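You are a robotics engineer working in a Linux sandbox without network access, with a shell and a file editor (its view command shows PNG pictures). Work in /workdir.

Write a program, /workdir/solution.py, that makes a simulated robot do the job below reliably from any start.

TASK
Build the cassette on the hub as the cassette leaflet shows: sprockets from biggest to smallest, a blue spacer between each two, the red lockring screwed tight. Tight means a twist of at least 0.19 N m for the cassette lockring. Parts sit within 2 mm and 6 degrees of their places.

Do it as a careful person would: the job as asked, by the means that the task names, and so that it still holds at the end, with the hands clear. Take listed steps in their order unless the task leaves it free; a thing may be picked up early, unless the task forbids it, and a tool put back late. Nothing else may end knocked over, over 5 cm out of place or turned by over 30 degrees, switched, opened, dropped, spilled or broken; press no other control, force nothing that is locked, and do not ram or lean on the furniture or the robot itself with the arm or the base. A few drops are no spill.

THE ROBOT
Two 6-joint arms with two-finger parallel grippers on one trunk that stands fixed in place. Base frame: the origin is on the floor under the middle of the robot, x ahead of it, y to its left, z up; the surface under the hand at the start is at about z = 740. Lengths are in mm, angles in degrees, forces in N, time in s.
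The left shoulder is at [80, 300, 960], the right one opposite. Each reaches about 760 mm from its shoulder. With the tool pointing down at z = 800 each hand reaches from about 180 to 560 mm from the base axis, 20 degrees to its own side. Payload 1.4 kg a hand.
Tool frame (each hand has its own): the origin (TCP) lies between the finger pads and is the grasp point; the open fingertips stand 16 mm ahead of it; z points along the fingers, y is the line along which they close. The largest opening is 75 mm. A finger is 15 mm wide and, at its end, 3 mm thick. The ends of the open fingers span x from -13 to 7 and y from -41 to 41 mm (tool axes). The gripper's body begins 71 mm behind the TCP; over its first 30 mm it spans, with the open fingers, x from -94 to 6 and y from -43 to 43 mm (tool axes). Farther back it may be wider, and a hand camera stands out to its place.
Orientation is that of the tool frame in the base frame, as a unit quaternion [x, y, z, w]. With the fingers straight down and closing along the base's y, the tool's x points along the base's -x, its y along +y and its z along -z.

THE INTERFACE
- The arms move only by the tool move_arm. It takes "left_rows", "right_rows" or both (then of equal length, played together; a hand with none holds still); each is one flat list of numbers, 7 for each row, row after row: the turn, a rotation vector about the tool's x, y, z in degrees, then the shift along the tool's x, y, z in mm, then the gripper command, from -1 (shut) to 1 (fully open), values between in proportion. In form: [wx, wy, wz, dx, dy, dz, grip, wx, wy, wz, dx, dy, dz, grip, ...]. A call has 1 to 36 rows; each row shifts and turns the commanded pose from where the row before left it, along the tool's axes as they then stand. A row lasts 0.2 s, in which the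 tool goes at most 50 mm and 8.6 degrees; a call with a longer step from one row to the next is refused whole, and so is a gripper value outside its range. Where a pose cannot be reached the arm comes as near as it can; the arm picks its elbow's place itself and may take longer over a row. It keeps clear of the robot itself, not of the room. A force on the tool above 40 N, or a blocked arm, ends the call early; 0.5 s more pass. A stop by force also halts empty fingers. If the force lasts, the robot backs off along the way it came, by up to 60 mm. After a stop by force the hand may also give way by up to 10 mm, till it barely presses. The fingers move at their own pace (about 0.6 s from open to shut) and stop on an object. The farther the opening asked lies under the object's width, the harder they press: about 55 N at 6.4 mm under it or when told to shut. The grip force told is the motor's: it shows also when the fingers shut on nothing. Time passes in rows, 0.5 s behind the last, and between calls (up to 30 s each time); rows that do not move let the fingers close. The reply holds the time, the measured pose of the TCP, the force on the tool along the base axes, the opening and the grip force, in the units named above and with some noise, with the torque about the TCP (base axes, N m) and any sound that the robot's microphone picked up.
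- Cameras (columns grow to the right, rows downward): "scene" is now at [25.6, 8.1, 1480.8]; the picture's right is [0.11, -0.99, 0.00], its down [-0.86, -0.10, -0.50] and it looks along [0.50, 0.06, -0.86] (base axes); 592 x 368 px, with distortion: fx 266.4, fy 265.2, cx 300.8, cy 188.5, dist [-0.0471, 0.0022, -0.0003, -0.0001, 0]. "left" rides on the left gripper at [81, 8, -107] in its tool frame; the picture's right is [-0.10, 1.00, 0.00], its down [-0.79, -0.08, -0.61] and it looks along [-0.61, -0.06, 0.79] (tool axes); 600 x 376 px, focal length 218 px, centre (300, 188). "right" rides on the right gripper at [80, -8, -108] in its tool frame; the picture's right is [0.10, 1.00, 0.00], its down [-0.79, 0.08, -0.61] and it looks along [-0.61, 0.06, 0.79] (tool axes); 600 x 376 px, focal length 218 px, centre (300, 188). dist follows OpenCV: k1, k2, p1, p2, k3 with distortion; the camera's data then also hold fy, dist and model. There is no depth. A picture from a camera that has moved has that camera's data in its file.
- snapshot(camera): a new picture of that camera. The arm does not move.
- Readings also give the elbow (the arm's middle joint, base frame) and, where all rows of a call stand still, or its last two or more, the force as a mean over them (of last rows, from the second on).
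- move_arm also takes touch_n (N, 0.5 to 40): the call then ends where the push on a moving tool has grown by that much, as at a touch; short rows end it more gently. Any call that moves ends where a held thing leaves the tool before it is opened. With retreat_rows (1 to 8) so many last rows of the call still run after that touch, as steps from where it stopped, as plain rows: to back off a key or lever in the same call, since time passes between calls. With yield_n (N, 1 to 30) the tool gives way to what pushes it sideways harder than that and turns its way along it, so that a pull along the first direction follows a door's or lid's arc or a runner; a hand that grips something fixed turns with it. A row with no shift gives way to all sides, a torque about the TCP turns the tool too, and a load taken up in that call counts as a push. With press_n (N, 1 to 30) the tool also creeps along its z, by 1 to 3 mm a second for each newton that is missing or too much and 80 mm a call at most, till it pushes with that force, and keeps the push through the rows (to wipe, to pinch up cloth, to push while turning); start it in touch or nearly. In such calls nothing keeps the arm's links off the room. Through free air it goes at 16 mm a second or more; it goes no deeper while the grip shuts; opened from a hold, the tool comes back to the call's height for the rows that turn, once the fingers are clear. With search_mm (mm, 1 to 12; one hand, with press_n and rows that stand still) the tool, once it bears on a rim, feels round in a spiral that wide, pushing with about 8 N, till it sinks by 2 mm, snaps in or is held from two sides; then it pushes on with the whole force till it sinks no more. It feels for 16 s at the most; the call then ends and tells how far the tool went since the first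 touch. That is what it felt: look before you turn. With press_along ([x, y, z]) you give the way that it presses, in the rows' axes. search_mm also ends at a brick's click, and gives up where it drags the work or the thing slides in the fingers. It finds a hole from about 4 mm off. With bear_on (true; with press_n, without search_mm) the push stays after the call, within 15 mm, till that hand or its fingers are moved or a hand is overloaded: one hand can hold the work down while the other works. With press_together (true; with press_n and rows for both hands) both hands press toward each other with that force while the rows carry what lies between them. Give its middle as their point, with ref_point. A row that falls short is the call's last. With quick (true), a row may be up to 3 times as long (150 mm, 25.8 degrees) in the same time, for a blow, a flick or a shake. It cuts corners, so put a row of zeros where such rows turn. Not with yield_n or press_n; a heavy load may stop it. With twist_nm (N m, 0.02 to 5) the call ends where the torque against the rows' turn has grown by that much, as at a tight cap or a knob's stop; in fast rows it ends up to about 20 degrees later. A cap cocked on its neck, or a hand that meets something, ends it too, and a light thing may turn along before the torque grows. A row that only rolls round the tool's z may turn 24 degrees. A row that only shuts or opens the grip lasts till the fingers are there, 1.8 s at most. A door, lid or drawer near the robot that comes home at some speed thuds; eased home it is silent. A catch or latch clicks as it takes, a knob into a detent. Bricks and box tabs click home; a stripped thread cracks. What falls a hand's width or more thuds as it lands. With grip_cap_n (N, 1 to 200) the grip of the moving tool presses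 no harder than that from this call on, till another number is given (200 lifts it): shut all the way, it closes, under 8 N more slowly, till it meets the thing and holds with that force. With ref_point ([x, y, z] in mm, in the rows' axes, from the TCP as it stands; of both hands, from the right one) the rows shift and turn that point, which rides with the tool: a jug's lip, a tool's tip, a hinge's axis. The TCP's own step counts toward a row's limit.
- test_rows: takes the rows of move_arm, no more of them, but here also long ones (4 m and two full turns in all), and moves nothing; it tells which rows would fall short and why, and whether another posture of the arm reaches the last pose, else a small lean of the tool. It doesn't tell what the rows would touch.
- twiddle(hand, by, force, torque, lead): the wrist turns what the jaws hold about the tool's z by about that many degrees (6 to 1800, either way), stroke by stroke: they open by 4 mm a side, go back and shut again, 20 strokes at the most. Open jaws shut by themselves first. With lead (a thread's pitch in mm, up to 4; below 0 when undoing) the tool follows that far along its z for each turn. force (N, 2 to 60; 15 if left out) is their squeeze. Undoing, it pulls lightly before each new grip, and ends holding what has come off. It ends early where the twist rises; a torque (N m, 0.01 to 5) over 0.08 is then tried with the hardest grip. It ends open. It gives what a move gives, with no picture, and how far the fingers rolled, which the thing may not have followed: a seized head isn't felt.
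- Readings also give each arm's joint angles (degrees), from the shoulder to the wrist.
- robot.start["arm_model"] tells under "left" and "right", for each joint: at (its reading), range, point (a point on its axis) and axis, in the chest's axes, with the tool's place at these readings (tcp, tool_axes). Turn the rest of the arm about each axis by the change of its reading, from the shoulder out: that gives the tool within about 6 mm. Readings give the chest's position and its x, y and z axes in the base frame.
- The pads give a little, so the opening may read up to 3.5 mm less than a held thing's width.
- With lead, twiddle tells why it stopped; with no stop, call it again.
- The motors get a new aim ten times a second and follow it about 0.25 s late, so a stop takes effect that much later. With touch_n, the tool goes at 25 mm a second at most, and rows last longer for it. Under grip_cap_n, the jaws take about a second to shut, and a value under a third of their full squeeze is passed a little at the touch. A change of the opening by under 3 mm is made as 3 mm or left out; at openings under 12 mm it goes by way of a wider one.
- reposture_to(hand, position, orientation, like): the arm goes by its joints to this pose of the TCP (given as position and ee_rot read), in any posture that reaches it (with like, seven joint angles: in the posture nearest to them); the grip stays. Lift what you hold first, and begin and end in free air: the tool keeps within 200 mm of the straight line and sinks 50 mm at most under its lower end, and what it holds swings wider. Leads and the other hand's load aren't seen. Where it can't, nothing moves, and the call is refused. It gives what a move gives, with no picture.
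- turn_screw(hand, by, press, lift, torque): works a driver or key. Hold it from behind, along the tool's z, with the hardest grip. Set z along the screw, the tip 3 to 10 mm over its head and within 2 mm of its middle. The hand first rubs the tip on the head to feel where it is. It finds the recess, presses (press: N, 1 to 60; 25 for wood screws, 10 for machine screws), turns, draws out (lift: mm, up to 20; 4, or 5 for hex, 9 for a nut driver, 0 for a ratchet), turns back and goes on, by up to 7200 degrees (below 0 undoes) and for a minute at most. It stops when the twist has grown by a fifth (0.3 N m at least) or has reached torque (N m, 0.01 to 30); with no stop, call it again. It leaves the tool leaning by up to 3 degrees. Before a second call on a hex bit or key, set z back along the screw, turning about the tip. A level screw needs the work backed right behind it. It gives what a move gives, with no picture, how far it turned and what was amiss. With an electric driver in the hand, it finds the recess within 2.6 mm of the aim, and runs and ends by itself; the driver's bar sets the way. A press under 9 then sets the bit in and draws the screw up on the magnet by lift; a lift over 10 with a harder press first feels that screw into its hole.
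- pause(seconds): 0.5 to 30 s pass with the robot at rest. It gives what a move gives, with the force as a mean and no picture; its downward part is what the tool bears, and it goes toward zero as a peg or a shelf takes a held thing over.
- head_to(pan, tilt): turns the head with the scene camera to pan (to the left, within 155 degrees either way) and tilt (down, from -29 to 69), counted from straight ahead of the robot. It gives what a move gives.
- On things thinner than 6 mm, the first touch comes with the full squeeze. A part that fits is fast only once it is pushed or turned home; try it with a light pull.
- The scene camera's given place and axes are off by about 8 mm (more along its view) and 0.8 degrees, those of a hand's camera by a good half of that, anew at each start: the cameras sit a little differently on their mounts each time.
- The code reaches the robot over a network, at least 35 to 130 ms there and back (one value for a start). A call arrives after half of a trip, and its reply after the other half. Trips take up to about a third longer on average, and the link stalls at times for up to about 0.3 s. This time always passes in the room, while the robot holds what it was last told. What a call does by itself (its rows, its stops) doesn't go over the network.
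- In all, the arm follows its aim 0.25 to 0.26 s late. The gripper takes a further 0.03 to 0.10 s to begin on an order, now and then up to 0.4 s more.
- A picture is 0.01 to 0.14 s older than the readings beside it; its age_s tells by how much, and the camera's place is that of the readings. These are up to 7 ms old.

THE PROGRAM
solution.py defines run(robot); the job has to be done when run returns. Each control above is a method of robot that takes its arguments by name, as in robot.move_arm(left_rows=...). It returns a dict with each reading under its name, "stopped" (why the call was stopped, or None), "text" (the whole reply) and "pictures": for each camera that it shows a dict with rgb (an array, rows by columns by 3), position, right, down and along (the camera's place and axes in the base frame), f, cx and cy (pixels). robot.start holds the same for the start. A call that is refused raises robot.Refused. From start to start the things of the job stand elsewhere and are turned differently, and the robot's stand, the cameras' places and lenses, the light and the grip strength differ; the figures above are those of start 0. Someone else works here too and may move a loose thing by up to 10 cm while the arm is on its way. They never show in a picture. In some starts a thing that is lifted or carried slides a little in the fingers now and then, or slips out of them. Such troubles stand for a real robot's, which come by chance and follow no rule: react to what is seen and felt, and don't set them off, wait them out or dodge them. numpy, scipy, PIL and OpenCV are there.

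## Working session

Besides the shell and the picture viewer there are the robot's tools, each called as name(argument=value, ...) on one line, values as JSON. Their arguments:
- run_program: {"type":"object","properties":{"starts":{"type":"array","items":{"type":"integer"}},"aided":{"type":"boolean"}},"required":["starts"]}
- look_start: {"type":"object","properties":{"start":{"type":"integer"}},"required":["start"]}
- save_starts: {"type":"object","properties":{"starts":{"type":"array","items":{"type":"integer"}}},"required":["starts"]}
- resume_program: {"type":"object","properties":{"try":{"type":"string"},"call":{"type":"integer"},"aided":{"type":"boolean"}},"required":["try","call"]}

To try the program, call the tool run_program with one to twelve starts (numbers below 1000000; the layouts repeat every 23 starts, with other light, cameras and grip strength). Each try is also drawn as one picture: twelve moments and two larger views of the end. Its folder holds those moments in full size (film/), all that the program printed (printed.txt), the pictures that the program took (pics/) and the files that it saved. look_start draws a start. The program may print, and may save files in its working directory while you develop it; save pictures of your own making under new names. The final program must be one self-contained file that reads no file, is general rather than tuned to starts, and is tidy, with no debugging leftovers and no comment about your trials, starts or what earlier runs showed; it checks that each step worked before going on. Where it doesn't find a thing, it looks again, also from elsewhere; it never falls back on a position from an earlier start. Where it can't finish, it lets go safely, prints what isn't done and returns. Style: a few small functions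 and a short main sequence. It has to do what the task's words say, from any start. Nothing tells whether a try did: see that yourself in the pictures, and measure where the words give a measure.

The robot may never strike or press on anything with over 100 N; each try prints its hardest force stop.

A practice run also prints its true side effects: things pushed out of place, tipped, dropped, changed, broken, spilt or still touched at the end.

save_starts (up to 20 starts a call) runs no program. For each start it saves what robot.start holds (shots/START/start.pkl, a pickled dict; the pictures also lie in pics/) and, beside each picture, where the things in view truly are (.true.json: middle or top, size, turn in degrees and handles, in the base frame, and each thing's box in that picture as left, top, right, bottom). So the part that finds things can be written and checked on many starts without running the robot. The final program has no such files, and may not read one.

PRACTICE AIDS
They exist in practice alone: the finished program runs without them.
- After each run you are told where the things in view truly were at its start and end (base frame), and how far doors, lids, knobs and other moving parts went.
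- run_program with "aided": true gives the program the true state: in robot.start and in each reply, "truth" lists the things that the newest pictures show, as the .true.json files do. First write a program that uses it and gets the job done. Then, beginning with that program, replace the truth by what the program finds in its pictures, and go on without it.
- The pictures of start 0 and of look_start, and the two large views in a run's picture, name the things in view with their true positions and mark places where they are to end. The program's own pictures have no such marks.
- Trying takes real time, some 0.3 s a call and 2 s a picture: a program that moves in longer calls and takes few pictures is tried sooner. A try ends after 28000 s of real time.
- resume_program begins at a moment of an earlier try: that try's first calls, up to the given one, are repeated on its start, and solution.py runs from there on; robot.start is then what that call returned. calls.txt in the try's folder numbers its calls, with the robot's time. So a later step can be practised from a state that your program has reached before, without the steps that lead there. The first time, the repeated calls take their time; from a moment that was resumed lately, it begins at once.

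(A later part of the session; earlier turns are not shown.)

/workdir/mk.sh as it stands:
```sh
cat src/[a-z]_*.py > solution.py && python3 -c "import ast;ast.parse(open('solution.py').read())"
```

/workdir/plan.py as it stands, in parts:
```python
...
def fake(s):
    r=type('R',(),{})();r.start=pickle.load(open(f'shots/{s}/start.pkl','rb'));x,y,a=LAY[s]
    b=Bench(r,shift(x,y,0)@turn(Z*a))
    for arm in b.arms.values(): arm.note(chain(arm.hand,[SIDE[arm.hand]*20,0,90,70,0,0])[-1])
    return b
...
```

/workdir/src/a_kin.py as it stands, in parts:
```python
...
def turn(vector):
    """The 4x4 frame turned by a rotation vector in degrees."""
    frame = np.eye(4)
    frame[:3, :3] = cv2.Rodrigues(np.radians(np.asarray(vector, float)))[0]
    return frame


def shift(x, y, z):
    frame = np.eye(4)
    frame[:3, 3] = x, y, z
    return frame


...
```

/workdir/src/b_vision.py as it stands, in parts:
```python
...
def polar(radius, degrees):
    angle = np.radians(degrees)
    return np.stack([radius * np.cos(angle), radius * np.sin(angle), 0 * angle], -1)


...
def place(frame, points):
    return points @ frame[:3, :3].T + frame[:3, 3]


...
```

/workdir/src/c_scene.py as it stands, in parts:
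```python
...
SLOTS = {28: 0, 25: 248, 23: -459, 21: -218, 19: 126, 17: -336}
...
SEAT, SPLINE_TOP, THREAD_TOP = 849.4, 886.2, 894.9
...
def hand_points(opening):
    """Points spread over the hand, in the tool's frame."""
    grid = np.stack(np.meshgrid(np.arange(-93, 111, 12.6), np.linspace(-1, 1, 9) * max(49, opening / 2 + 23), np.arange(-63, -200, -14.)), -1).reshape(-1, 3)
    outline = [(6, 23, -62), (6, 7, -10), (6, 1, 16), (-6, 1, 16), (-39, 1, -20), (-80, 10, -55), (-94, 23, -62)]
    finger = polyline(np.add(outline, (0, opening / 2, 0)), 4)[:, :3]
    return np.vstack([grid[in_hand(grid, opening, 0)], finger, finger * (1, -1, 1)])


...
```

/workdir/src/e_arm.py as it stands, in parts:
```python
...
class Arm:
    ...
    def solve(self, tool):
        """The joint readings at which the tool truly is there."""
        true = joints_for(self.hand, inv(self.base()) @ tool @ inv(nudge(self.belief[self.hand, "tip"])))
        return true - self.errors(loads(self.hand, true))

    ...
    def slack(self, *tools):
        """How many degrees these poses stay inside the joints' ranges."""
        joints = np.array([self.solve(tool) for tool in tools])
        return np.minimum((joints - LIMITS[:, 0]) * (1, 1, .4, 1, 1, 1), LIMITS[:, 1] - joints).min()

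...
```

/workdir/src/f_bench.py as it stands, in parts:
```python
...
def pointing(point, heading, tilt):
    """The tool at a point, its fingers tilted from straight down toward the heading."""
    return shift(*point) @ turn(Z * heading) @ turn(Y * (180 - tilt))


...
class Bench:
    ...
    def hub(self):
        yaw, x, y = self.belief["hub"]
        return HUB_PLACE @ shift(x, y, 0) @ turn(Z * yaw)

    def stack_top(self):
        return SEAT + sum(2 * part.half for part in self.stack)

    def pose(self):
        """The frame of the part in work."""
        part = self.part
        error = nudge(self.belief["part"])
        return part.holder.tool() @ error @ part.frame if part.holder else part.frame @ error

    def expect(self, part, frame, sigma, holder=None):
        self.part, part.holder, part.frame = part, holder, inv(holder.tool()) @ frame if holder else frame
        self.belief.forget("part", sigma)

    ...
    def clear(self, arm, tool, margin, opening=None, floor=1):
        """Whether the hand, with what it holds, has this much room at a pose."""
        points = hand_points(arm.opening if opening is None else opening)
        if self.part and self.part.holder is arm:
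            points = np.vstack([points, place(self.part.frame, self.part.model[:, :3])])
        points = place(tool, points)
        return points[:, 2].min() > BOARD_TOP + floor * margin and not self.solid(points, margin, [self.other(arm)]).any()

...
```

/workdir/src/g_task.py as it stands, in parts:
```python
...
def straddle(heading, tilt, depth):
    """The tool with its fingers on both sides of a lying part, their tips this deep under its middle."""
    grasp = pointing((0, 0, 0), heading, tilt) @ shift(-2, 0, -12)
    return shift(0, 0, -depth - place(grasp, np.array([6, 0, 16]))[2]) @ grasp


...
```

```bash
cd /workdir && cat src/b_vision.py src/c_scene.py src/d_track.py src/z_dev.py
```

```text
# ---------------------------------------------------------------- edge models
# An edge model has a row for each point: its place, the edge's direction (the thing lies to the left,
# seen from above), the thing's half thickness there, and the thing's tone.

ANY, GREEN, BLUE, RED, LIGHT = range(5)


def edges(points, directions, tone=ANY, half=0.):
    directions = np.broadcast_to(directions, points.shape)
    return np.c_[points, directions / norm(directions, axis=1)[:, None], np.tile([half, tone], (len(points), 1))]


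def polyline(corners, spacing, tone=ANY, half=0.):
    corners, lines = np.array(corners, float), []
    for a, b in zip(corners, corners[1:]):
        count = max(1, round(norm(b - a) / spacing))
        lines.append(edges(a + np.outer((np.arange(count) + .5) / count, b - a), b - a, tone, half))
    return np.vstack(lines)


def rectangle(x, y, z, half_x, half_y, spacing, tone=ANY, half=0.):
    signs = (1, 1), (-1, 1), (-1, -1), (1, -1), (1, 1)
    return polyline([(x + a * half_x, y + b * half_y, z) for a, b in signs], spacing, tone, half)


def polar(radius, degrees):
    angle = np.radians(degrees)
    return np.stack([radius * np.cos(angle), radius * np.sin(angle), 0 * angle], -1)


def circle(centre, radius, count, tone=ANY, half=0.):
    angle = np.arange(count) * 360 / count
    return edges(centre + polar(radius, angle), polar(1, angle + 90), tone, half)


def hole(model):
    return model * [1, 1, 1, -1, -1, -1, 1, 1]


def ring_model(outer, inner, half, tone):
    return np.vstack([circle(0, outer, 48, tone, half), hole(circle(0, inner, 40, tone, half))])


def sprocket_model(teeth):
    pitch = 6.35 / np.sin(np.pi / teeth)
    flank, tooth = (a.ravel() for a in np.meshgrid([-.75, -.4, 0, .4, .75], np.arange(teeth)))
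    outline = [polar(pitch - 4 + 7.2 * abs(t) ** 2.3, (tooth + .5 + t / 2) * 360 / teeth) for t in (flank, flank + .01)]
    tabs = np.arange(9) * 40.
    model = [edges(outline[0], outline[1] - outline[0], half=.9)]
    for radius, angle, way in (15.9, 0, -90), (16.8, 8, 0), (17.95, 20, -90), (16.8, 32, 180):
        model.append(edges(polar(radius, tabs + angle), polar(1, tabs + angle + way), half=.9))
    if teeth > 17:
        size = min(5.5, .67 * teeth - 9.5)
        model += [hole(circle(centre, size, 8, half=.9)) for centre in polar(pitch / 2 + 9.85, tabs)]
    return np.vstack(model)


def finger_model(hand):
    front = [(6, 37.3, 16), (6, 39.7, 16), (6, 44.4, -10.2), (7.5, 60.4, -52.3)]
    back = [(-6, 37.3, 16), (-12.55, 37.3, 10.3), (-39.4, 38.8, -20.15)]
    lines = [np.multiply(line, (1, side, 1)) for line in (front, back) for side in (1, -1)]
    lines += [[(7.5, -60.4, -52.3), (7.5, -60.4, -60.7), (-20, -60.4, -60.7)], [(7.5, 9, -62.44), (7.5, 28, -62.44)]]
    return np.vstack([polyline(np.multiply(line, (1, SIDE[hand], 1)), 2.5) for line in lines])


def place(frame, points):
    return points @ frame[:3, :3].T + frame[:3, 3]


# ---------------------------------------------------------------- fitting models to a picture

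Fit = namedtuple("Fit", "merit share nudge information")


def tones(rgb):
    """How green, blue, red and light each pixel is."""
    r, g, b = np.moveaxis(rgb, -1, 0)
    total = r + g + b + 30
    shares = (g - np.maximum(r, .9 * b)) / total * 25 - .4, (b - np.maximum(r, g)) / total * 12 - .9, (r - np.maximum(g, b)) / total * 8 - 1.2
    return [share.clip(0, 1) for share in shares] + [np.log(total)]


def slope(image):
    return (cv2.Sobel(image, -1, 1, 0) + 1j * cv2.Sobel(image, -1, 0, 1)) / 8


def spread_out(field, blur):
    """Blur a complex image so that a thin line keeps its height."""
    real, imaginary = (cv2.GaussianBlur(np.float32(part), (0, 0), blur) for part in (field.real, field.imag))
    return (real + 1j * imaginary) * float(2.5 * np.hypot(blur, 1))


class View:
    """A hand camera's picture. Pixels are complex numbers: column + 1j * row."""

    def __init__(self, picture):
        self.light = cv2.GaussianBlur(np.float32(picture["rgb"]) ** 2, (0, 0), .6)
        self.rgb = np.sqrt(self.light)
        self.focal, self.centre = picture["f"], complex(picture["cx"] - .5, picture["cy"] - .5)
        self.inside = np.pad(np.ones(np.subtract(self.rgb.shape[:2], 8), bool), 4)
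        colour = slope(self.rgb)
        fields = [(colour ** 2).sum(-1) / ((abs(colour) ** 2).sum(-1) + 40) / 3] + [slope(t) for t in tones(self.rgb)]
        self.fields = {blur: np.stack([spread_out(field, blur) for field in fields]) for blur in (6, 3, 1.5, .7)}

    def pixel(self, points):
        return self.centre + self.focal * (points[..., 0] + 1j * points[..., 1]) / np.maximum(points[..., 2], 5)

    def index(self, pixels):
        rows, columns = self.inside.shape
        return (pixels.imag + .5).astype(int).clip(0, rows - 1), (pixels.real + .5).astype(int).clip(0, columns - 1)

    def project(self, model, frame):
        """The visible edge points: pixels, inward normals, their motion for a nudge of the frame, tones."""
        points, eye = model[:, :3].copy(), inv(frame)[:3, 3]
        outward = np.cross(model[:, 3:6], Z)
        points[:, 2] += model[:, 6] * np.sign(((points - eye) * outward).sum(1) * (eye[2] - points[:, 2]))
        seen = place(frame, points)
        pixels = self.pixel(seen)
        along = self.pixel(place(frame, points + .01 * model[:, 3:6])) - pixels
        normals = -1j * np.exp(1j * np.angle(along)) * np.where(eye[2] < points[:, 2], -1, 1)
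        motion = np.stack([self.pixel(place(frame @ nudge(step), points)) - pixels for step in np.eye(6) * .01]) * 100
        visible = np.flatnonzero((seen[:, 2] > 20) & self.inside[self.index(pixels)])
        return pixels[visible], normals[visible], motion[:, visible], model[visible, 7].astype(int)

    def nearest_edges(self, pixels, normals, tone, reach):
        """How far along each normal the best edge lies, and its strength from 0 to 1."""
        steps = np.arange(-reach - 1, reach + 1.01, .5)
        probes = pixels[:, None] + normals[:, None] * steps
        profile = cv2.remap(self.light, np.float32(probes.real), np.float32(probes.imag), cv2.INTER_CUBIC, borderMode=cv2.BORDER_REPLICATE)
        rise = norm(profile[:, 2:] - profile[:, :-2], axis=-1) / np.sqrt(4 * abs(profile).mean((1, 2))[:, None] + 100)
        before, at, after, steps = rise[:, :-2], rise[:, 1:-1], rise[:, 2:], steps[2:-2]
        agreement = self.agreement(probes[:, 2:-2], normals[:, None], tone[:, None], 1.5).clip(0)
        peaks = np.where((at >= before) & (at >= after), at, 0)
        best = np.arange(len(pixels)), (np.sqrt(peaks) * agreement * np.exp(-.5 * (steps / reach) ** 2)).argmax(1)
        offset = steps[best[1]] + (.25 * (before - after) / np.minimum(before - 2 * at + after, -1e-6))[best].clip(-.5, .5)
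        return offset, (peaks[best] / 12).clip(0, 1) * (agreement[best] * 4).clip(0, 1)

    def agreement(self, pixels, normals, tone, blur):
        return (self.fields[blur][(tone, *self.index(pixels))] * np.where(tone == ANY, normals ** 2, normals).conj()).real

    def guesses(self, model, frame, spread):
        """Promising nudges of the frame, from a random search that goes from blurred to sharp edges."""
        pixels, normals, motion, tone = self.project(model, frame)
        random, stiffness = np.random.default_rng(0), inv(spread)
        metric = (motion @ motion.conj().T).real / max(1, len(pixels))

        def score(nudges, blur):
            fit = self.agreement(pixels + nudges @ motion, normals, tone, blur).clip(-1, 1).sum(-1) / max(1, len(pixels))
            return fit - .004 * (nudges @ stiffness * nudges).sum(-1)

        blurs = [blur for blur in self.fields if blur < 1 + .5 * np.sqrt(np.trace(metric @ spread))]
        pool = random.multivariate_normal(np.zeros(6), 2 * spread, 1500 * len(blurs))
        pool = pool[np.argsort(-score(pool, blurs[0]))[:24]]
        for blur in np.repeat(blurs, 4):
            steps = random.multivariate_normal(np.zeros(6), inv(4 * stiffness + 5 * metric / blur ** 2), (len(pool), 25))
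            steps[:, 0] = 0
            pool += steps[np.arange(len(pool)), score(pool[:, None] + steps, blur).argmax(1)]
        return [np.zeros(6), *pool[np.argsort(-score(pool, blurs[-1]))[:6]]]

    def refine(self, model, frame, spread, guess):
        stiffness = inv(spread)
        for reach in 4, 3, 2, 2, 1.5:
            pixels, normals, motion, tone = self.project(model, frame @ nudge(guess))
            if len(pixels) < 8:
                return Fit(-np.inf, 0, guess, np.zeros((6, 6)))
            offset, strength = self.nearest_edges(pixels, normals, tone, reach)
            across, step = (motion * normals.conj()).real, np.zeros(6)
            for _ in range(4):
                weight = strength / (1 + ((offset - step @ across) / (.4 * reach)) ** 2) ** 2
                pull = across * weight * 10 / (1 + weight.sum() / 60)
                step = np.linalg.solve(pull @ across.T + stiffness, pull @ offset - stiffness @ guess)
            guess = guess + step
        share = weight.sum() / (len(pixels) + 10)
        return Fit(share - .003 * guess @ stiffness @ guess, share, guess, pull @ across.T)

    def fit(self, model, frame, spread):
        """Fit a model that is expected at frame (in the camera's frame), give or take the covariance spread."""
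        fits = [self.refine(model, frame, spread, guess) for guess in self.guesses(model, frame, spread)]
        return max(fits, key=lambda fit: fit.merit)


# ---------------------------------------------------------------- the kit
# Places are given in the board's frame: x away from the robot, y to the left, z as in the base frame.

BOARD_TOP = 752
SLOTS = {28: 0, 25: 248, 23: -459, 21: -218, 19: 126, 17: -336}
PEGS = {15: 175.3, 14: 267.3, 13: 85.2}
SPACER_PEGS = [(x, -244 - 75 * k) for x in (-151, -76) for k in range(4)]
MAT = (-76.5, -114, BOARD_TOP, 106.25, 421.75)
LABELS = [(-29.15, y) for y in SLOTS.values()] + [(-163.8, y) for y in PEGS.values()]
BOARD = np.vstack([rectangle(*MAT, 10, GREEN)]
                  + [hole(rectangle(x, y, BOARD_TOP + .3, 9.1, 17.1, 6.5, GREEN)) for x, y in LABELS]
                  + [circle((x, y, 765.5), 15.85, 16, LIGHT) for x, y in SPACER_PEGS])
HUB_PLACE = shift(-126.1, -114.7, 0)
SEAT, SPLINE_TOP, THREAD_TOP = 849.4, 886.2, 894.9
HUB_OUTLINE = [(771, 47), (787, 12), (790, 27), (840, 12), (842.5, 27), (SEAT, 20.5), (SPLINE_TOP, 16.8), (THREAD_TOP, 12.1), (899, 4.6)]
HUB = np.vstack([rectangle(0, 0, 762.2, 47.5, 59.1, 6, half=8.8), circle(Z * 789.1, 26.8, 40, half=1.6),
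                 circle(Z * 841.1, 26.8, 48, half=1.3), circle(Z * 890.5, 12.05, 48, half=4.3),
                 hole(circle(Z * 896.6, 4.7, 16, LIGHT, -1.75))])


def in_hub(points, outline, margin):
    """Which points (hub frame) lie in a body of revolution, given as (top, radius) from the bottom up."""
    tops, radii = np.transpose(outline)
    height, distance = points[..., 2:], norm(points[..., :2], axis=-1, keepdims=True)
    return ((height < tops + margin) & (height > np.r_[0, tops[:-1]] - abs(margin)) & (distance < radii + margin)).any(-1)


def in_hand(points, opening, margin):
    """Which points (tool frame) lie in the fingers, the gripper's body or its camera."""
    x, y, z = points[..., 0], abs(points[..., 1]), points[..., 2]
    heights = -62, -52, -10, 10, 16
    fingers = ((abs(z + 23) < 39 + margin) & (x < 6.5 + margin) & (x > np.interp(z, heights, (-80, -70, -31, -13, -6)) - margin)
               & (y > opening / 2 - margin) & (y < opening / 2 + np.interp(z, heights, (23, 23, 7, 3.5, 2.4)) + margin))
    boxes = ((-43, 0, -78), (51, max(50, opening / 2 + 24), 17)), ((-44, 0, -145), (38, 38, 55)), ((55, 0, -118), (55, 32, 27))
    return fingers | np.any([(abs(points - middle) < np.add(half, margin)).all(-1) for middle, half in boxes], 0)


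def hand_points(opening):
    """Points spread over the hand, in the tool's frame."""
    grid = np.stack(np.meshgrid(np.arange(-93, 111, 12.6), np.linspace(-1, 1, 9) * max(49, opening / 2 + 23), np.arange(-63, -200, -14.)), -1).reshape(-1, 3)
    outline = [(6, 23, -62), (6, 7, -10), (6, 1, 16), (-6, 1, 16), (-39, 1, -20), (-80, 10, -55), (-94, 23, -62)]
    finger = polyline(np.add(outline, (0, opening / 2, 0)), 4)[:, :3]
    return np.vstack([grid[in_hand(grid, opening, 0)], finger, finger * (1, -1, 1)])


def scene_pixels(picture, points):
    axes = np.array([picture["right"], picture["down"], picture["along"]])
    seen = (points - picture["position"]) @ axes.T
    flat = (seen[..., :2] / np.maximum(seen[..., 2:], 1)).clip(-2, 2)
    k1, k2 = picture.get("dist", (0, 0))[:2]
    square = (flat ** 2).sum(-1, keepdims=True)
    focal = picture["f"], picture.get("fy", picture["f"])
    return np.float32(flat * (1 + k1 * square + k2 * square ** 2) * focal + (picture["cx"] - .5, picture["cy"] - .5))


def find_board(picture):
    """The board's frame in the base frame, from the green mat in a scene picture, and how well it matches."""
    green = tones(cv2.GaussianBlur(np.float32(picture["rgb"]), (0, 0), .7))[0]
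    grid = np.stack(np.meshgrid(np.arange(100, 850, 4.), np.arange(-800, 800, 4.), BOARD_TOP, indexing="ij"), -1)[:, :, 0]
    template = np.pad(np.pad(np.full((47, 205), .1, np.float32), 3, constant_values=1), 3, constant_values=-1)
    found = []
    for yaw in np.arange(-30, 30.1, .5):
        points = place(turn(Z * yaw), grid)
        match = cv2.matchTemplate(cv2.remap(green, scene_pixels(picture, points), None, cv2.INTER_LINEAR), template, cv2.TM_CCORR)
        x, y, _ = points[tuple(np.add(np.unravel_index(match.argmax(), match.shape), np.array(template.shape) // 2))]
        found.append((shift(x, y, 0) @ turn(Z * yaw) @ shift(-MAT[0], -MAT[1], 0), match.max() / template.clip(0).sum()))
    return max(found, key=lambda entry: entry[1])


# ---------------------------------------------------------------- keeping track of things

class Belief:
    """A Kalman filter over named blocks of numbers."""

    def __init__(self):
        self.mean, self.covariance, self.blocks = np.zeros(0), np.zeros((0, 0)), {}

    def __getitem__(self, name):
        return self.mean[self.blocks[name]]

    def forget(self, name, sigma, keep=0.):
        """Let a block go back toward zero, give or take sigma."""
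        if name not in self.blocks:
            self.blocks[name] = len(self.mean) + np.arange(len(sigma))
            self.mean, self.covariance = np.pad(self.mean, (0, len(sigma))), np.pad(self.covariance, (0, len(sigma)))
        scale = np.ones(len(self.mean))
        scale[self.blocks[name]] = keep
        self.mean *= scale
        self.covariance *= np.outer(scale, scale)
        self.loosen(name, np.multiply(sigma, np.sqrt(1 - keep ** 2)))

    def loosen(self, name, sigma):
        self.covariance[self.blocks[name], self.blocks[name]] += np.square(sigma)

    def match(self, view, model, frame_of, enough):
        """Fit a model expected at frame_of() and learn from it if enough of its edges are there."""
        frame, slopes = frame_of(), np.zeros((6, len(self.mean)))
        for i in range(len(self.mean)):
            self.mean[i] += .001
            slopes[:, i] = difference(frame, frame_of()) / .001
            self.mean[i] -= .001
        spread = slopes @ self.covariance @ slopes.T + np.diag([1e-5] * 3 + [.01] * 3)
        fit = view.fit(model, frame, spread)
        if fit.share >= enough:
            gain = self.covariance @ slopes.T @ inv(spread)
            self.mean += gain @ fit.nudge
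            self.covariance -= gain @ (spread - inv(inv(spread) + fit.information)) @ gain.T
            self.covariance = (self.covariance + self.covariance.T) / 2
        return fit


_STATE=None
import pickle,time as _time,traceback
np.set_printoptions(precision=1,suppress=True,linewidth=200)
_L=open('log.txt','w');_S=dict(n=0,t=0,calls=0,items=[],t0=_time.time())
def log(*a): print(f"[{_S['calls']}|{_S['t']:.0f}]",*[' '.join(str(x).split()) for x in a],file=_L,flush=True)
def _wrap(obj,name,fn):
    old=obj[name] if isinstance(obj,dict) else getattr(obj,name);new=lambda *a,**k:fn(old,*a,**k)
    obj.__setitem__(name,new) if isinstance(obj,dict) else setattr(obj,name,new)
def _bm(old,self,view,model,frame_of,enough):
    f0=frame_of();fit=old(self,view,model,frame_of,enough);_S['fit']=fit;_S['items'].append((view.n,np.float32(model),f0,f0@nudge(fit.nudge),fit.share,fit.share>=enough));return fit
_wrap(Belief,'match',_bm)
def _vi(old,self,p): old(self,p);self.n=p.get('n',-1)
_wrap(View,'__init__',_vi)
def _m(old,self,arm,view,model,frame_of,enough):
    t0=arm.tool();ok=old(self,arm,view,model,frame_of,enough);f=_S['fit'];w='%.2f'%f.share+('' if ok else ' FAIL')
    if model is BOARD: _S['line']=[f'pic{view.n}',arm.hand[0],'board',w,(arm.tool()-t0)[:3,3]]
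    elif model is HUB: log(*_S['line'],'hub',w,self.belief['hub'])
    else:
        p=inv(self.hub())@self.pose();near=norm(p[:2,3])<30;p=p if near else self.pose()
        log('   part',w,'nudge',f.nudge,'ONHUB' if near else 'at',p[:3,3],'tilt',np.degrees(p[:2,2]),'phase %.1f'%((heading_of(p[:3,0])-10)%40-20),*(['inhand',(inv(self.part.holder.tool())@self.pose())[:3,3]] if self.part.holder else []))
    return ok
_wrap(Bench,'match',_m)
def _st(old,self,tool,*a,**k):
    c=_S['calls'];r=old(self,tool,*a,**k)
    if _S['calls']>c: log('  settle',self.hand[0],_S['calls']-c,(self.tool()-tool)[:3,3])
    return r
_wrap(Arm,'settle',_st)
def _gr(old,self,*a,**k): r=old(self,*a,**k);log('  grip',a,'->',self.opening,self.reply[self.hand+'_gripper_force'],'q',self.joints.round());return r
_wrap(Arm,'grip',_gr)
_TRACE=[]
def _se(old,self,aims,**k):
    try: return old(self,aims,**k)
    finally:
        r=self.reply;h=self.hand
        _TRACE.append(dict(call=_S['calls'],t=_S['t'],hand=h,cmd=joints_for(h,aims[-1]),q=self.joints.copy(),raw=r[h+'_joint angles'],f=r[h+'_contact_force'],m=r[h+'_ft_torque'],w=r[h+'_gripper_width'],g=r[h+'_gripper_force'],tool=self.tool(),rows=len(aims),opt=k,text=r['text']))
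_wrap(Arm,'send',_se)
class _Robot:
    def __init__(s,r): s.r=r;s.start=r.start;s.Refused=r.Refused
    def __getattr__(s,name):
        def call(**k):
            r=getattr(s.r,name)(**k);_S['calls']+=1;_S['t']=r.get('time',_S['t'])
            if r.get('truth'): _S['truth']=r['truth']
            for p in r.get('pictures',{}).values(): p['n']=_S['calls'];cv2.imwrite(f"p{p['n']:04d}.png",p['rgb'][:,:,::-1])
            odd=[l for l in r['text'].split('\n') if not l.startswith(('time','left_','right_','chest','head pan','left joints allow','right joints allow'))]
            if name!='snapshot' and(odd or r['stopped']): log('  !!',name,odd)
            return r
        return call
def _save(bench):
    rb=[a.robot for a in bench.arms.values()]
    for a in bench.arms.values(): a.robot=None;a.reply=dict(getattr(a,'reply',{}))
    r0=getattr(bench,'robot',None);bench.robot=None
    class P(pickle.Pickler):
        def persistent_id(s,o): return o.__name__ if isinstance(o,type) and globals().get(o.__name__) is o and o.__module__==Bench.__module__ else None
    P(open(f"state{_S['calls']}.pkl",'wb')).dump(bench);bench.robot=r0
    for a,r in zip(bench.arms.values(),rb): a.robot=r
def _load(robot):
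    import base64,io,zlib
    class U(pickle.Unpickler):
        def persistent_load(s,n): return globals()[n]
    b=U(io.BytesIO(zlib.decompress(base64.b64decode(_STATE)))).load();b.robot=robot;_S['calls']=_CALL
    for a in b.arms.values(): a.robot=robot
    for h,(c,q,w) in _SYNC.items(): a=b.arms[h];a.command=chain(h,c)[-1];a.note(chain(h,q)[-1]);a.opening=w
    return b
def _step(name):
    def f(old,bench,*a,**k): log('==',name,*[getattr(x,'name',x) for x in a if not isinstance(x,np.ndarray)]);_save(bench);return old(bench,*a,**k)
    if name in globals(): _wrap(globals(),name,f)
for _n in('take_standing','take_flat','put_on','screw_on'): _step(_n)
_run=run
def _start(robot): return next((s for s,p in _STARTS.items() if norm(np.subtract(p,robot.start['right_position']+robot.start['left_position']))<1),None)
def _run(robot):
    mode=_MODES.get(_start(robot));b=survey(robot)
    if mode=='stand': b.waiting=[p for p in b.waiting if p.teeth in SLOTS]
    if mode in('flat','ring'):
        keep=[p for p in b.waiting if p.teeth in SLOTS];todo=[p for p in b.waiting if p.teeth not in SLOTS];todo=[todo[i] for i in(0,6,1,8,2,10)] if mode=='flat' else []
        b.waiting=todo+keep
        for p in todo: step(b)
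        take_flat(b, lockring(), 4);screw_on(b);return
    main(b)
def run(robot):
    try: _run(_Robot(robot)) if not _STATE else _RESUME(_load(_Robot(robot)))
    except Exception as e: log('EXC',[(f.name,f.lineno) for f in traceback.extract_tb(e.__traceback__)[-5:]],repr(e))
    finally: log('END real',round(_time.time()-_S['t0']),'cpu',round(_time.process_time()));pickle.dump(_S['items'],open('fits.pkl','wb'));pickle.dump(_TRACE,open('trace.pkl','wb'))
_STARTS={0: [295.2, -413.5, 992.7, 338.8, 296.4, 995.5], 1: [289.6, -422.0, 991.5, 272.9, 191.8, 1027.7], 2: [264.5, -458.9, 1023.7, 289.8, 162.3, 995.4], 3: [296.4, -410.5, 992.5, 300.6, 259.0, 1016.5], 4: [282.0, -433.9, 990.9, 274.9, 191.0, 1032.9], 5: [289.7, -424.4, 1018.9, 283.3, 174.3, 994.7], 6: [272.6, -450.0, 992.9, 298.5, 152.2, 994.6], 7: [268.2, -459.9, 993.4, 259.3, 93.3, 1028.6], 8: [293.9, -412.8, 992.9, 320.0, 225.0, 994.3], 9: [296.7, -410.8, 990.9, 281.1, 177.6, 995.2], 10: [282.8, -435.2, 992.1, 289.9, 162.9, 995.1], 11: [298.4, -402.3, 992.4, 328.6, 255.5, 995.8], 12: [289.0, -426.9, 992.6, 289.7, 169.1, 995.4], 13: [304.0, -386.3, 993.0, 309.0, 245.5, 995.3], 14: [288.9, -427.1, 993.0, 291.2, 161.3, 995.1], 15: [297.4, -407.5, 1013.0, 281.6, 177.2, 995.3], 16: [303.2, -391.6, 993.2, 295.9, 260.7, 995.1]}
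_MODES={}
```

```bash
cd /workdir; cat plan.py; cat ed.py; cat lg.sh; cat res.py; ls runs; cat ov.py
```

```text
from dev import *
log=lambda *a:None
def fake(s):
    r=type('R',(),{})();r.start=pickle.load(open(f'shots/{s}/start.pkl','rb'));x,y,a=LAY[s]
    b=Bench(r,shift(x,y,0)@turn(Z*a))
    for arm in b.arms.values(): arm.note(chain(arm.hand,[SIDE[arm.hand]*20,0,90,70,0,0])[-1])
    return b
if __name__=='__main__':
  for s in (2,7,13):
    b=fake(s);out=[];t=time.time()
    while len(b.stack)<11:
        p=b.waiting[0];b.expect(p,p.frame,np.ones(6))
        if p.teeth:
            try:
                arm,rim,roll=best(pinches(b))[1];lean,tool=pinch_pose(arm,rim,roll);g=inv(b.pose())@rim@turn(Y*lean)@inv(rim)@tool;c,f=best(placements(b,arm,g,True))
                sl=arm.slack(*[b.hub()@shift(0,0,z)@f@g for z in(918,b.stack_top()+8)])
                out.append(f"{p.teeth}{arm.hand[0]} ln{lean:4.1f} sl{np.degrees(np.arctan2(-rim[1,2],rim[2,2])):3.0f} dr{np.degrees(np.arccos(f[2,2].clip(-1,1))):.0f} k{sl:2.0f}")
            except Trouble: out.append(f'{p.teeth} NONE')
        b.stack.append(b.waiting.pop(0))
    print(s,' | '.join(out),round(time.time()-t))
def sub(f,*pairs):
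    s=open(f).read()
    for a,b in zip(pairs[::2],pairs[1::2]):
        assert a in s,a
        s=s.replace(a,b)
    open(f,'w').write(s)
def cut(f,a,b,new):
    s=open(f).read();i=s.index(a);j=s.index(b,i+1) if b else len(s);open(f,'w').write(s[:i]+new+s[j:])
# lg.sh RUN START [from] [to]
sed -n "/${3:-.}/,/${4:-END}/p" runs/$1_start$2/log.txt | grep -v 'board 0.[3-9][0-9] \[' | sed 's/nudge \[[^]]*\] //' | cut -c1-220
# res.py RUNDIR CALL 'expr using b' [extra.py] : build solution.py for resume_program
import sys,zlib,base64,os,glob,pickle,re
d,c=sys.argv[1],int(sys.argv[2]);n=max(k for k in(int(re.findall(r'state(\d+)',f)[0]) for f in glob.glob(d+'/state*.pkl')) if k<=c)
T={e['hand']:(e['cmd'].tolist(),e['q'].tolist(),e['w']) for e in pickle.load(open(d+'/trace.pkl','rb')) if n<e['call']<=c}
os.system('sh mk.sh');s=base64.b64encode(zlib.compress(open(f'{d}/state{n}.pkl','rb').read()))
open('solution.py','a').write(f'\n_STATE={s!r}\n_CALL={c}\n_SYNC={T}\n_RESUME=lambda b:{sys.argv[3]}\n'+''.join(open(f).read() for f in sys.argv[4:]))
002_start1
003_start0
004_start0
006_start0
006_start4
006_start6
007_start0
007_start4
007_start6
008_start0
009_start0
010_start0
010_start2
010_start4
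010_start7
011_start0
011_start2
011_start4
011_start7
012_start7
013_start0
013_start13
013_start2
013_start4
013_start7
014_start0
014_start13
014_start2
014_start4
014_start6
014_start7
015_start6
016_start6
# ov.py RUNDIR SCALE HALF n n n ... : overlays; HALF=0 whole picture, else crop round the last fitted thing
from dev import *
d=sys.argv[1];s=int(sys.argv[2]);half=int(sys.argv[3]);I=pickle.load(open(d+'/fits.pkl','rb'));ims=[]
for a in sys.argv[4:]:
    n=int(a.rstrip('r'));v=View(dict(rgb=cv2.imread(f'{d}/p{n:04d}.png')[:,:,::-1],f=217.6,cx=300,cy=188));it=[(np.float64(i[1]),i[3]) for i in I if i[0]==n and len(i[1])];box=None
    if half: c=v.pixel(place(it[-1][1],it[-1][0][:,:3].mean(0)));x,y=int(np.clip(c.real,0,600)),int(np.clip(c.imag,0,376));box=(x-half,y-half*3//4,x+half,y+half*3//4)
    im=show(v,[] if a[-1]=='r' else it,s,box);cv2.putText(im,a,(4,16),0,.6,(255,255,255),2);ims.append(im)
sheet(ims,max(1,min(len(ims),1400//ims[0].shape[1])))
```

View /workdir/start0/pics/000_scene.png

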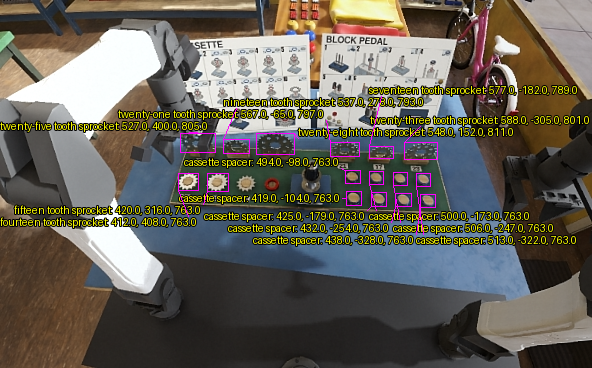

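```bash
cd /workdir && cat lay.py dev.py && cat > x.py <<'E'
from plan import *
for s in range(17):
    b=fake(s);out=[]
    for p in [p for p in b.waiting if p.teeth in SLOTS]:
        b.expect(p,p.frame,np.ones(6));opts=[]
        for arm in b.arms.values():
          for k,side,tilt,pitch in product(range(p.teeth),(1,-1),(10,20,30,40),(0,5,10)):
            g=straddle(k*360/p.teeth-90*side,tilt,5)@shift(0,side*(p.radius+14.5)/2,0)@shift(0,0,12)@turn(X*side*pitch)@shift(0,0,-12)
            t=b.pose()@g
            if t[2,3]<b.pose()[2,3]: continue
            sl=arm.slack(t,shift(0,0,30)@t,b.pose()@shift(0,0,25)@g)
            if sl>3 and b.clear(arm,t,4,p.radius+2) and b.clear(arm,b.pose()@shift(0,0,25)@g,4,p.radius+2):
                low=place(t,hand_points(p.radius+2))[:,2].min()
                opts.append((pitch+abs(tilt-20)/3-min(sl,10)-min(low-766,12),f"{p.teeth}{arm.hand[0]} t{tilt} p{pitch} k{sl:.0f} z{low:.0f} J6={arm.solve(t)[5]:.0f}"))
        out.append(min(opts)[1] if opts else f'{p.teeth} NONE')
        b.stack+=[b.waiting.pop(0),b.waiting.pop(0)]
    print(s,' | '.join(out))
E
python3 x.py
```

```text
import json,numpy as np
LAY=[]
for s in range(17):
    T={}
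    for c in ['scene','left','right']:
        for t in json.load(open(f'shots/{s}/pics/000_{c}.true.json'))['things']: T[(t['name'],tuple(t['centre']))]=t
    S=np.array([k[1][:2] for k,t in T.items() if t['tilt']==90]); u=np.linalg.svd(S-S.mean(0))[2][0]; y=u*np.sign(u[1]); x=np.array([y[1],-y[0]])
    a=np.array([k[1][:2] for k in T if 'twenty-eight' in k[0]][0]); LAY.append((a[0],a[1],np.degrees(np.arctan2(x[1],x[0]))))
import glob,pickle,time,sys
exec(''.join(open(f).read() for f in sorted(glob.glob('src/[a-y]_*.py'))))
np.set_printoptions(precision=2,suppress=True,linewidth=200)
exec(open('lay.py').read())
def show(v,items,s=2,box=None,gamma=.7):
    im=cv2.resize((255*(v.rgb[:,:,::-1].clip(0,255)/255.)**gamma).astype(np.uint8),None,fx=s,fy=s,interpolation=cv2.INTER_CUBIC)
    for k,(m,f) in enumerate(items):
        u,n,_,t=v.project(m,f)
        if len(u)==0: continue
        o,g=v.nearest_edges(u,n,t,1.5);w=g/(1+(o/.6)**2)**2
        for u,w in zip((u+.5+.5j)*s-.5-.5j,w): cv2.circle(im,(int(round(u.real*8)),int(round(u.imag*8))),8,[(0,255,255),(255,255,0),(0,255,0)][k%3] if w>.4 else (0,0,255),-1,cv2.LINE_AA,3)
    if box is not None: im=np.pad(im,((400*s,)*2,(400*s,)*2,(0,0)))[(box[1]+400)*s:(box[3]+400)*s,(box[0]+400)*s:(box[2]+400)*s]
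    return im[::-1,::-1].copy()
def sheet(ims,cols,name='v/a.png'):
    ims=list(ims)+[0*ims[0]]*(-len(ims)%cols);cv2.imwrite(name,np.vstack([np.hstack(ims[i:i+cols]) for i in range(0,len(ims),cols)]))
0 28r t20 p0 k14 z790 J6=77 | 25l t40 p5 k3 z790 J6=-112 | 23r t40 p0 k6 z778 J6=112 | 21r t40 p10 k4 z790 J6=-92 | 19r t40 p5 k7 z776 J6=-87 | 17l t30 p10 k12 z777 J6=87
1 28r t20 p0 k14 z788 J6=102 | 25l t40 p5 k6 z790 J6=-112 | 23r t40 p0 k5 z778 J6=112 | 21l t30 p10 k9 z769 J6=109 | 19r t40 p5 k8 z776 J6=-87 | 17r t30 p10 k11 z777 J6=106
2 28r t20 p0 k12 z788 J6=103 | 25l t30 p0 k7 z777 J6=110 | 23r t30 p10 k6 z786 J6=111 | 21l t30 p10 k7 z769 J6=111 | 19r t30 p5 k12 z777 J6=-86 | 17r t30 p10 k3 z777 J6=106
3 28r t10 p0 k10 z786 J6=98 | 25l t30 p5 k12 z795 J6=98 | 23r t20 p10 k5 z781 J6=112 | 21r t40 p10 k7 z790 J6=-90 | 19l t30 p10 k9 z784 J6=102 | 17l t20 p10 k12 z776 J6=87
4 28r t20 p0 k11 z788 J6=103 | 25l t30 p10 k9 z792 J6=-109 | 23r t40 p10 k11 z797 J6=-105 | 21l t30 p10 k8 z769 J6=110 | 19r t30 p5 k7 z777 J6=-86 | 17l t30 p10 k8 z777 J6=88
5 28r t20 p0 k10 z788 J6=104 | 25l t30 p0 k5 z777 J6=112 | 23r t40 p10 k9 z798 J6=105 | 21l t30 p10 k5 z772 J6=-75 | 19l t40 p10 k11 z783 J6=-99 | 17l t30 p10 k12 z777 J6=89
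6 28r t20 p0 k8 z788 J6=105 | 25l t30 p10 k10 z802 J6=101 | 23r t40 p10 k8 z797 J6=-108 | 21l t30 p10 k8 z769 J6=110 | 19r t20 p5 k7 z777 J6=-84 | 17l t40 p10 k9 z779 J6=90
7 28r t20 p0 k14 z790 J6=80 | 25l t20 p10 k7 z788 J6=-110 | 23r t20 p5 k11 z790 J6=-93 | 21r t40 p10 k13 z790 J6=-96 | 19r t20 p5 k12 z777 J6=-85 | 17r t20 p10 k7 z778 J6=-91
8 28r t20 p0 k14 z790 J6=77 | 25l t40 p5 k4 z790 J6=-112 | 23r t40 p0 k6 z778 J6=112 | 21r t40 p10 k5 z790 J6=-92 | 19l t40 p10 k11 z783 J6=-105 | 17l t30 p10 k11 z777 J6=87
9 28r t20 p0 k8 z788 J6=102 | 25l t40 p5 k11 z795 J6=102 | 23r t20 p10 k8 z781 J6=110 | 21r t40 p10 k11 z790 J6=-92 | 19l t40 p10 k11 z783 J6=-101 | 17r t20 p10 k11 z776 J6=102
10 28r t20 p0 k12 z788 J6=103 | 25l t30 p10 k9 z802 J6=101 | 23r t30 p5 k4 z781 J6=-114 | 21l t30 p10 k8 z769 J6=110 | 19r t40 p5 k11 z776 J6=-87 | 17r t30 p10 k8 z777 J6=107
11 28r t10 p0 k8 z786 J6=98 | 25l t20 p5 k6 z779 J6=112 | 23r t40 p0 k7 z779 J6=-111 | 21r t40 p10 k11 z790 J6=-91 | 19l t40 p10 k11 z785 J6=107 | 17l t20 p10 k11 z776 J6=87
12 28r t20 p0 k11 z790 J6=76 | 25l t30 p0 k5 z777 J6=111 | 23r t40 p0 k4 z778 J6=114 | 21r t40 p10 k3 z790 J6=-91 | 19l t40 p10 k11 z785 J6=104 | 17l t30 p10 k9 z777 J6=88
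13 28r t20 p0 k12 z788 J6=103 | 25l t40 p5 k7 z795 J6=106 | 23r t40 p0 k4 z779 J6=-113 | 21r t40 p10 k5 z790 J6=-91 | 19 NONE | 17l t20 p10 k16 z776 J6=84
14 28r t20 p0 k8 z788 J6=106 | 25l t30 p0 k5 z777 J6=112 | 23r t30 p10 k3 z788 J6=-114 | 21l t30 p10 k4 z772 J6=-75 | 19l t40 p10 k12 z785 J6=105 | 17l t30 p10 k13 z777 J6=89
15 28r t20 p0 k10 z788 J6=102 | 25l t40 p5 k9 z795 J6=102 | 23r t20 p10 k8 z781 J6=110 | 21r t40 p10 k9 z790 J6=-92 | 19l t40 p10 k8 z783 J6=-102 | 17r t20 p10 k9 z776 J6=102
16 28r t10 p0 k5 z786 J6=98 | 25l t20 p10 k10 z788 J6=-102 | 23r t40 p0 k7 z779 J6=-111 | 21r t40 p10 k12 z790 J6=-91 | 19l t40 p10 k10 z785 J6=107 | 17l t20 p10 k15 z776 J6=86
```

```bash
cd /workdir
cat > x.py <<'E'
from plan import *
for s in range(17):
    b=fake(s);out=[]
    for p in [p for p in b.waiting if p.teeth in SLOTS]:
        b.expect(p,p.frame,np.ones(6));opts=[]
        for arm in b.arms.values():
          for k,tilt in product(range(p.teeth),(25,30,35,40,45)):
            ang=(k+.5)*360/p.teeth
            g=pointing(polar(p.radius*np.cos(5*np.pi/p.teeth),ang),ang,tilt-90)@shift(1,0,-10.5)
            t=b.pose()@g;slant=np.degrees(np.arcsin(t[2,1]))
            if t[2,3]<b.pose()[2,3] or abs(slant)>35: continue
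            sl=arm.slack(t,shift(0,0,40)@t)
            if sl>4 and b.clear(arm,t,12,75):
                for a in range(30,390,40):
                    T=[b.hub()@shift(0,0,z)@turn(Z*a)@g for z in(THREAD_TOP+22,b.stack_top()+3)]
                    s2=arm.slack(*T)
                    if s2>3: opts.append((abs(slant)/3+abs(tilt-37)/3-min(sl,10)-min(s2,15),f"{p.teeth}{arm.hand[0]} t{tilt} s{slant:.0f} k{sl:.0f},{s2:.0f} {arm.solve(T[0]).round().astype(int) if p.teeth in (28,17) else ''}"))
        out.append(min(opts)[1] if opts else f'{p.teeth} NONE')
        b.stack+=[b.waiting.pop(0),b.waiting.pop(0)]
    print(s,' | '.join(out))
E
python3 x.py
```

```text
0 28l t35 s-0 k23,17 [  -8   31   91   49  -54 -101] | 25l t35 s-7 k28,18  | 23r t35 s9 k22,15  | 21r t35 s10 k20,22  | 19l t35 s-7 k31,20  | 17r t35 s-7 k23,13 [19 57 43 88 55 79]
1 28l t35 s-0 k20,17 [ -10   34   85   52  -55 -101] | 25l t35 s-7 k26,18  | 23r t35 s9 k23,23  | 21r t35 s10 k21,22  | 19l t35 s-7 k28,19  | 17r t35 s-7 k24,14 [16 55 48 86 55 79]
2 28l t40 s-0 k13,18 [ -20   47   59   67  -50 -100] | 25l t35 s-7 k16,13  | 23r t35 s-7 k28,18  | 21r t35 s-7 k22,20  | 19l t35 s-7 k19,14  | 17r t35 s-7 k29,21 [ 6 46 64 80 54 78]
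3 28l t35 s-0 k17,21 [ -4  46  63  78 -55 -80] | 25l t35 s-7 k15,20  | 23r t35 s-7 k25,14  | 21r t35 s-7 k8,14  | 19l t35 s-7 k22,16  | 17r t35 s-7 k22,15 [20 54 49 72 55 96]
4 28l t35 s-0 k19,19 [-13  37  80  56 -55 -99] | 25l t35 s-7 k24,19  | 23r t35 s-7 k29,20  | 21r t35 s-7 k20,20  | 19l t35 s-7 k27,20  | 17r t35 s-7 k28,21 [14 46 64 76 55 83]
5 28l t35 s-0 k16,15 [-63  34  85  50  54 103] | 25l t35 s-7 k18,18  | 23r t35 s-7 k27,17  | 21r t35 s-7 k14,17  | 19l t35 s-7 k23,21  | 17r t35 s-7 k25,18 [17 50 56 73 55 91]
6 28l t35 s-0 k16,19 [-18  40  76  57 -55 -99] | 25l t35 s-7 k22,17  | 23r t35 s-7 k32,25  | 21r t35 s-7 k25,25  | 19l t35 s-7 k25,18  | 17r t35 s-7 k32,26 [ 9 39 76 71 55 83]
7 28r t45 s13 k10,18 [ 3 46 58 80 45 85] | 25l t35 s8 k23,11  | 23r t35 s-7 k11,15  | 21r t35 s-7 k13,15  | 19l t35 s12 k16,11  | 17r t35 s-7 k17,16 [ 51  53  52  83 -55 -80]
8 28l t35 s-0 k22,16 [  -8   31   90   49  -54 -102] | 25l t35 s-7 k28,18  | 23r t35 s9 k21,16  | 21r t35 s10 k20,22  | 19l t35 s-7 k30,20  | 17r t35 s14 k24,19 [ 64  49  59  72 -55 -90]
9 28l t35 s-0 k18,22 [-60  37  79  58  55  96] | 25l t35 s-7 k22,22  | 23r t35 s9 k19,18  | 21r t35 s10 k14,16  | 19l t35 s-7 k25,22  | 17r t35 s14 k21,12 [ 61  58  42  79 -55 -91]
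10 28l t35 s-0 k18,19 [-13  38  79  56 -55 -99] | 25l t35 s-7 k23,18  | 23r t35 s-7 k27,18  | 21r t35 s-7 k19,18  | 19l t35 s-7 k26,19  | 17r t35 s-7 k27,19 [13 49 59 79 55 81]
11 28l t35 s-0 k18,22 [ -2  44  68  74 -55 -83] | 25l t35 s-7 k17,22  | 23r t35 s9 k22,9  | 21r t35 s10 k13,7  | 19l t35 s-7 k23,18  | 17r t35 s-7 k18,8 [21 63 32 84 55 92]
12 28l t35 s-0 k16,19 [-63  38  78  56  55  99] | 25l t35 s-7 k20,21  | 23r t35 s-7 k25,14  | 21r t35 s-7 k14,15  | 19l t35 s-7 k24,22  | 17r t35 s-7 k24,15 [16 54 50 80 55 85]
13 28l t35 s-0 k28,25 [ -1  26  98  54 -55 -93] | 25l t35 s-7 k30,23  | 23r t35 s9 k24,18  | 21l t35 s-7 k13,26  | 19l t35 s-7 k34,26  | 17r t35 s-7 k22,14 [25 56 46 81 55 86]
14 28l t35 s-0 k18,18 [-65  34  85  53  55 100] | 25l t35 s-7 k20,16  | 23r t35 s-7 k30,21  | 21r t35 s-7 k18,21  | 19l t35 s-7 k24,24  | 17r t35 s-7 k28,22 [16 45 66 68 55 91]
15 28l t35 s-0 k20,24 [ -5  36  81  60 -55 -94] | 25l t35 s-7 k24,23  | 23r t35 s9 k20,18  | 21r t35 s10 k16,17  | 19l t35 s-7 k27,23  | 17r t35 s14 k23,13 [ 63  57  44  80 -55 -89]
16 28l t35 s-0 k21,16 [-57  28  95  47  54 102] | 25l t35 s-7 k19,24  | 23r t35 s9 k21,7  | 21l t35 s-7 k5,21  | 19l t35 s-7 k25,20  | 17r t35 s-7 k17,6 [24 65 27 85 55 93]
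```

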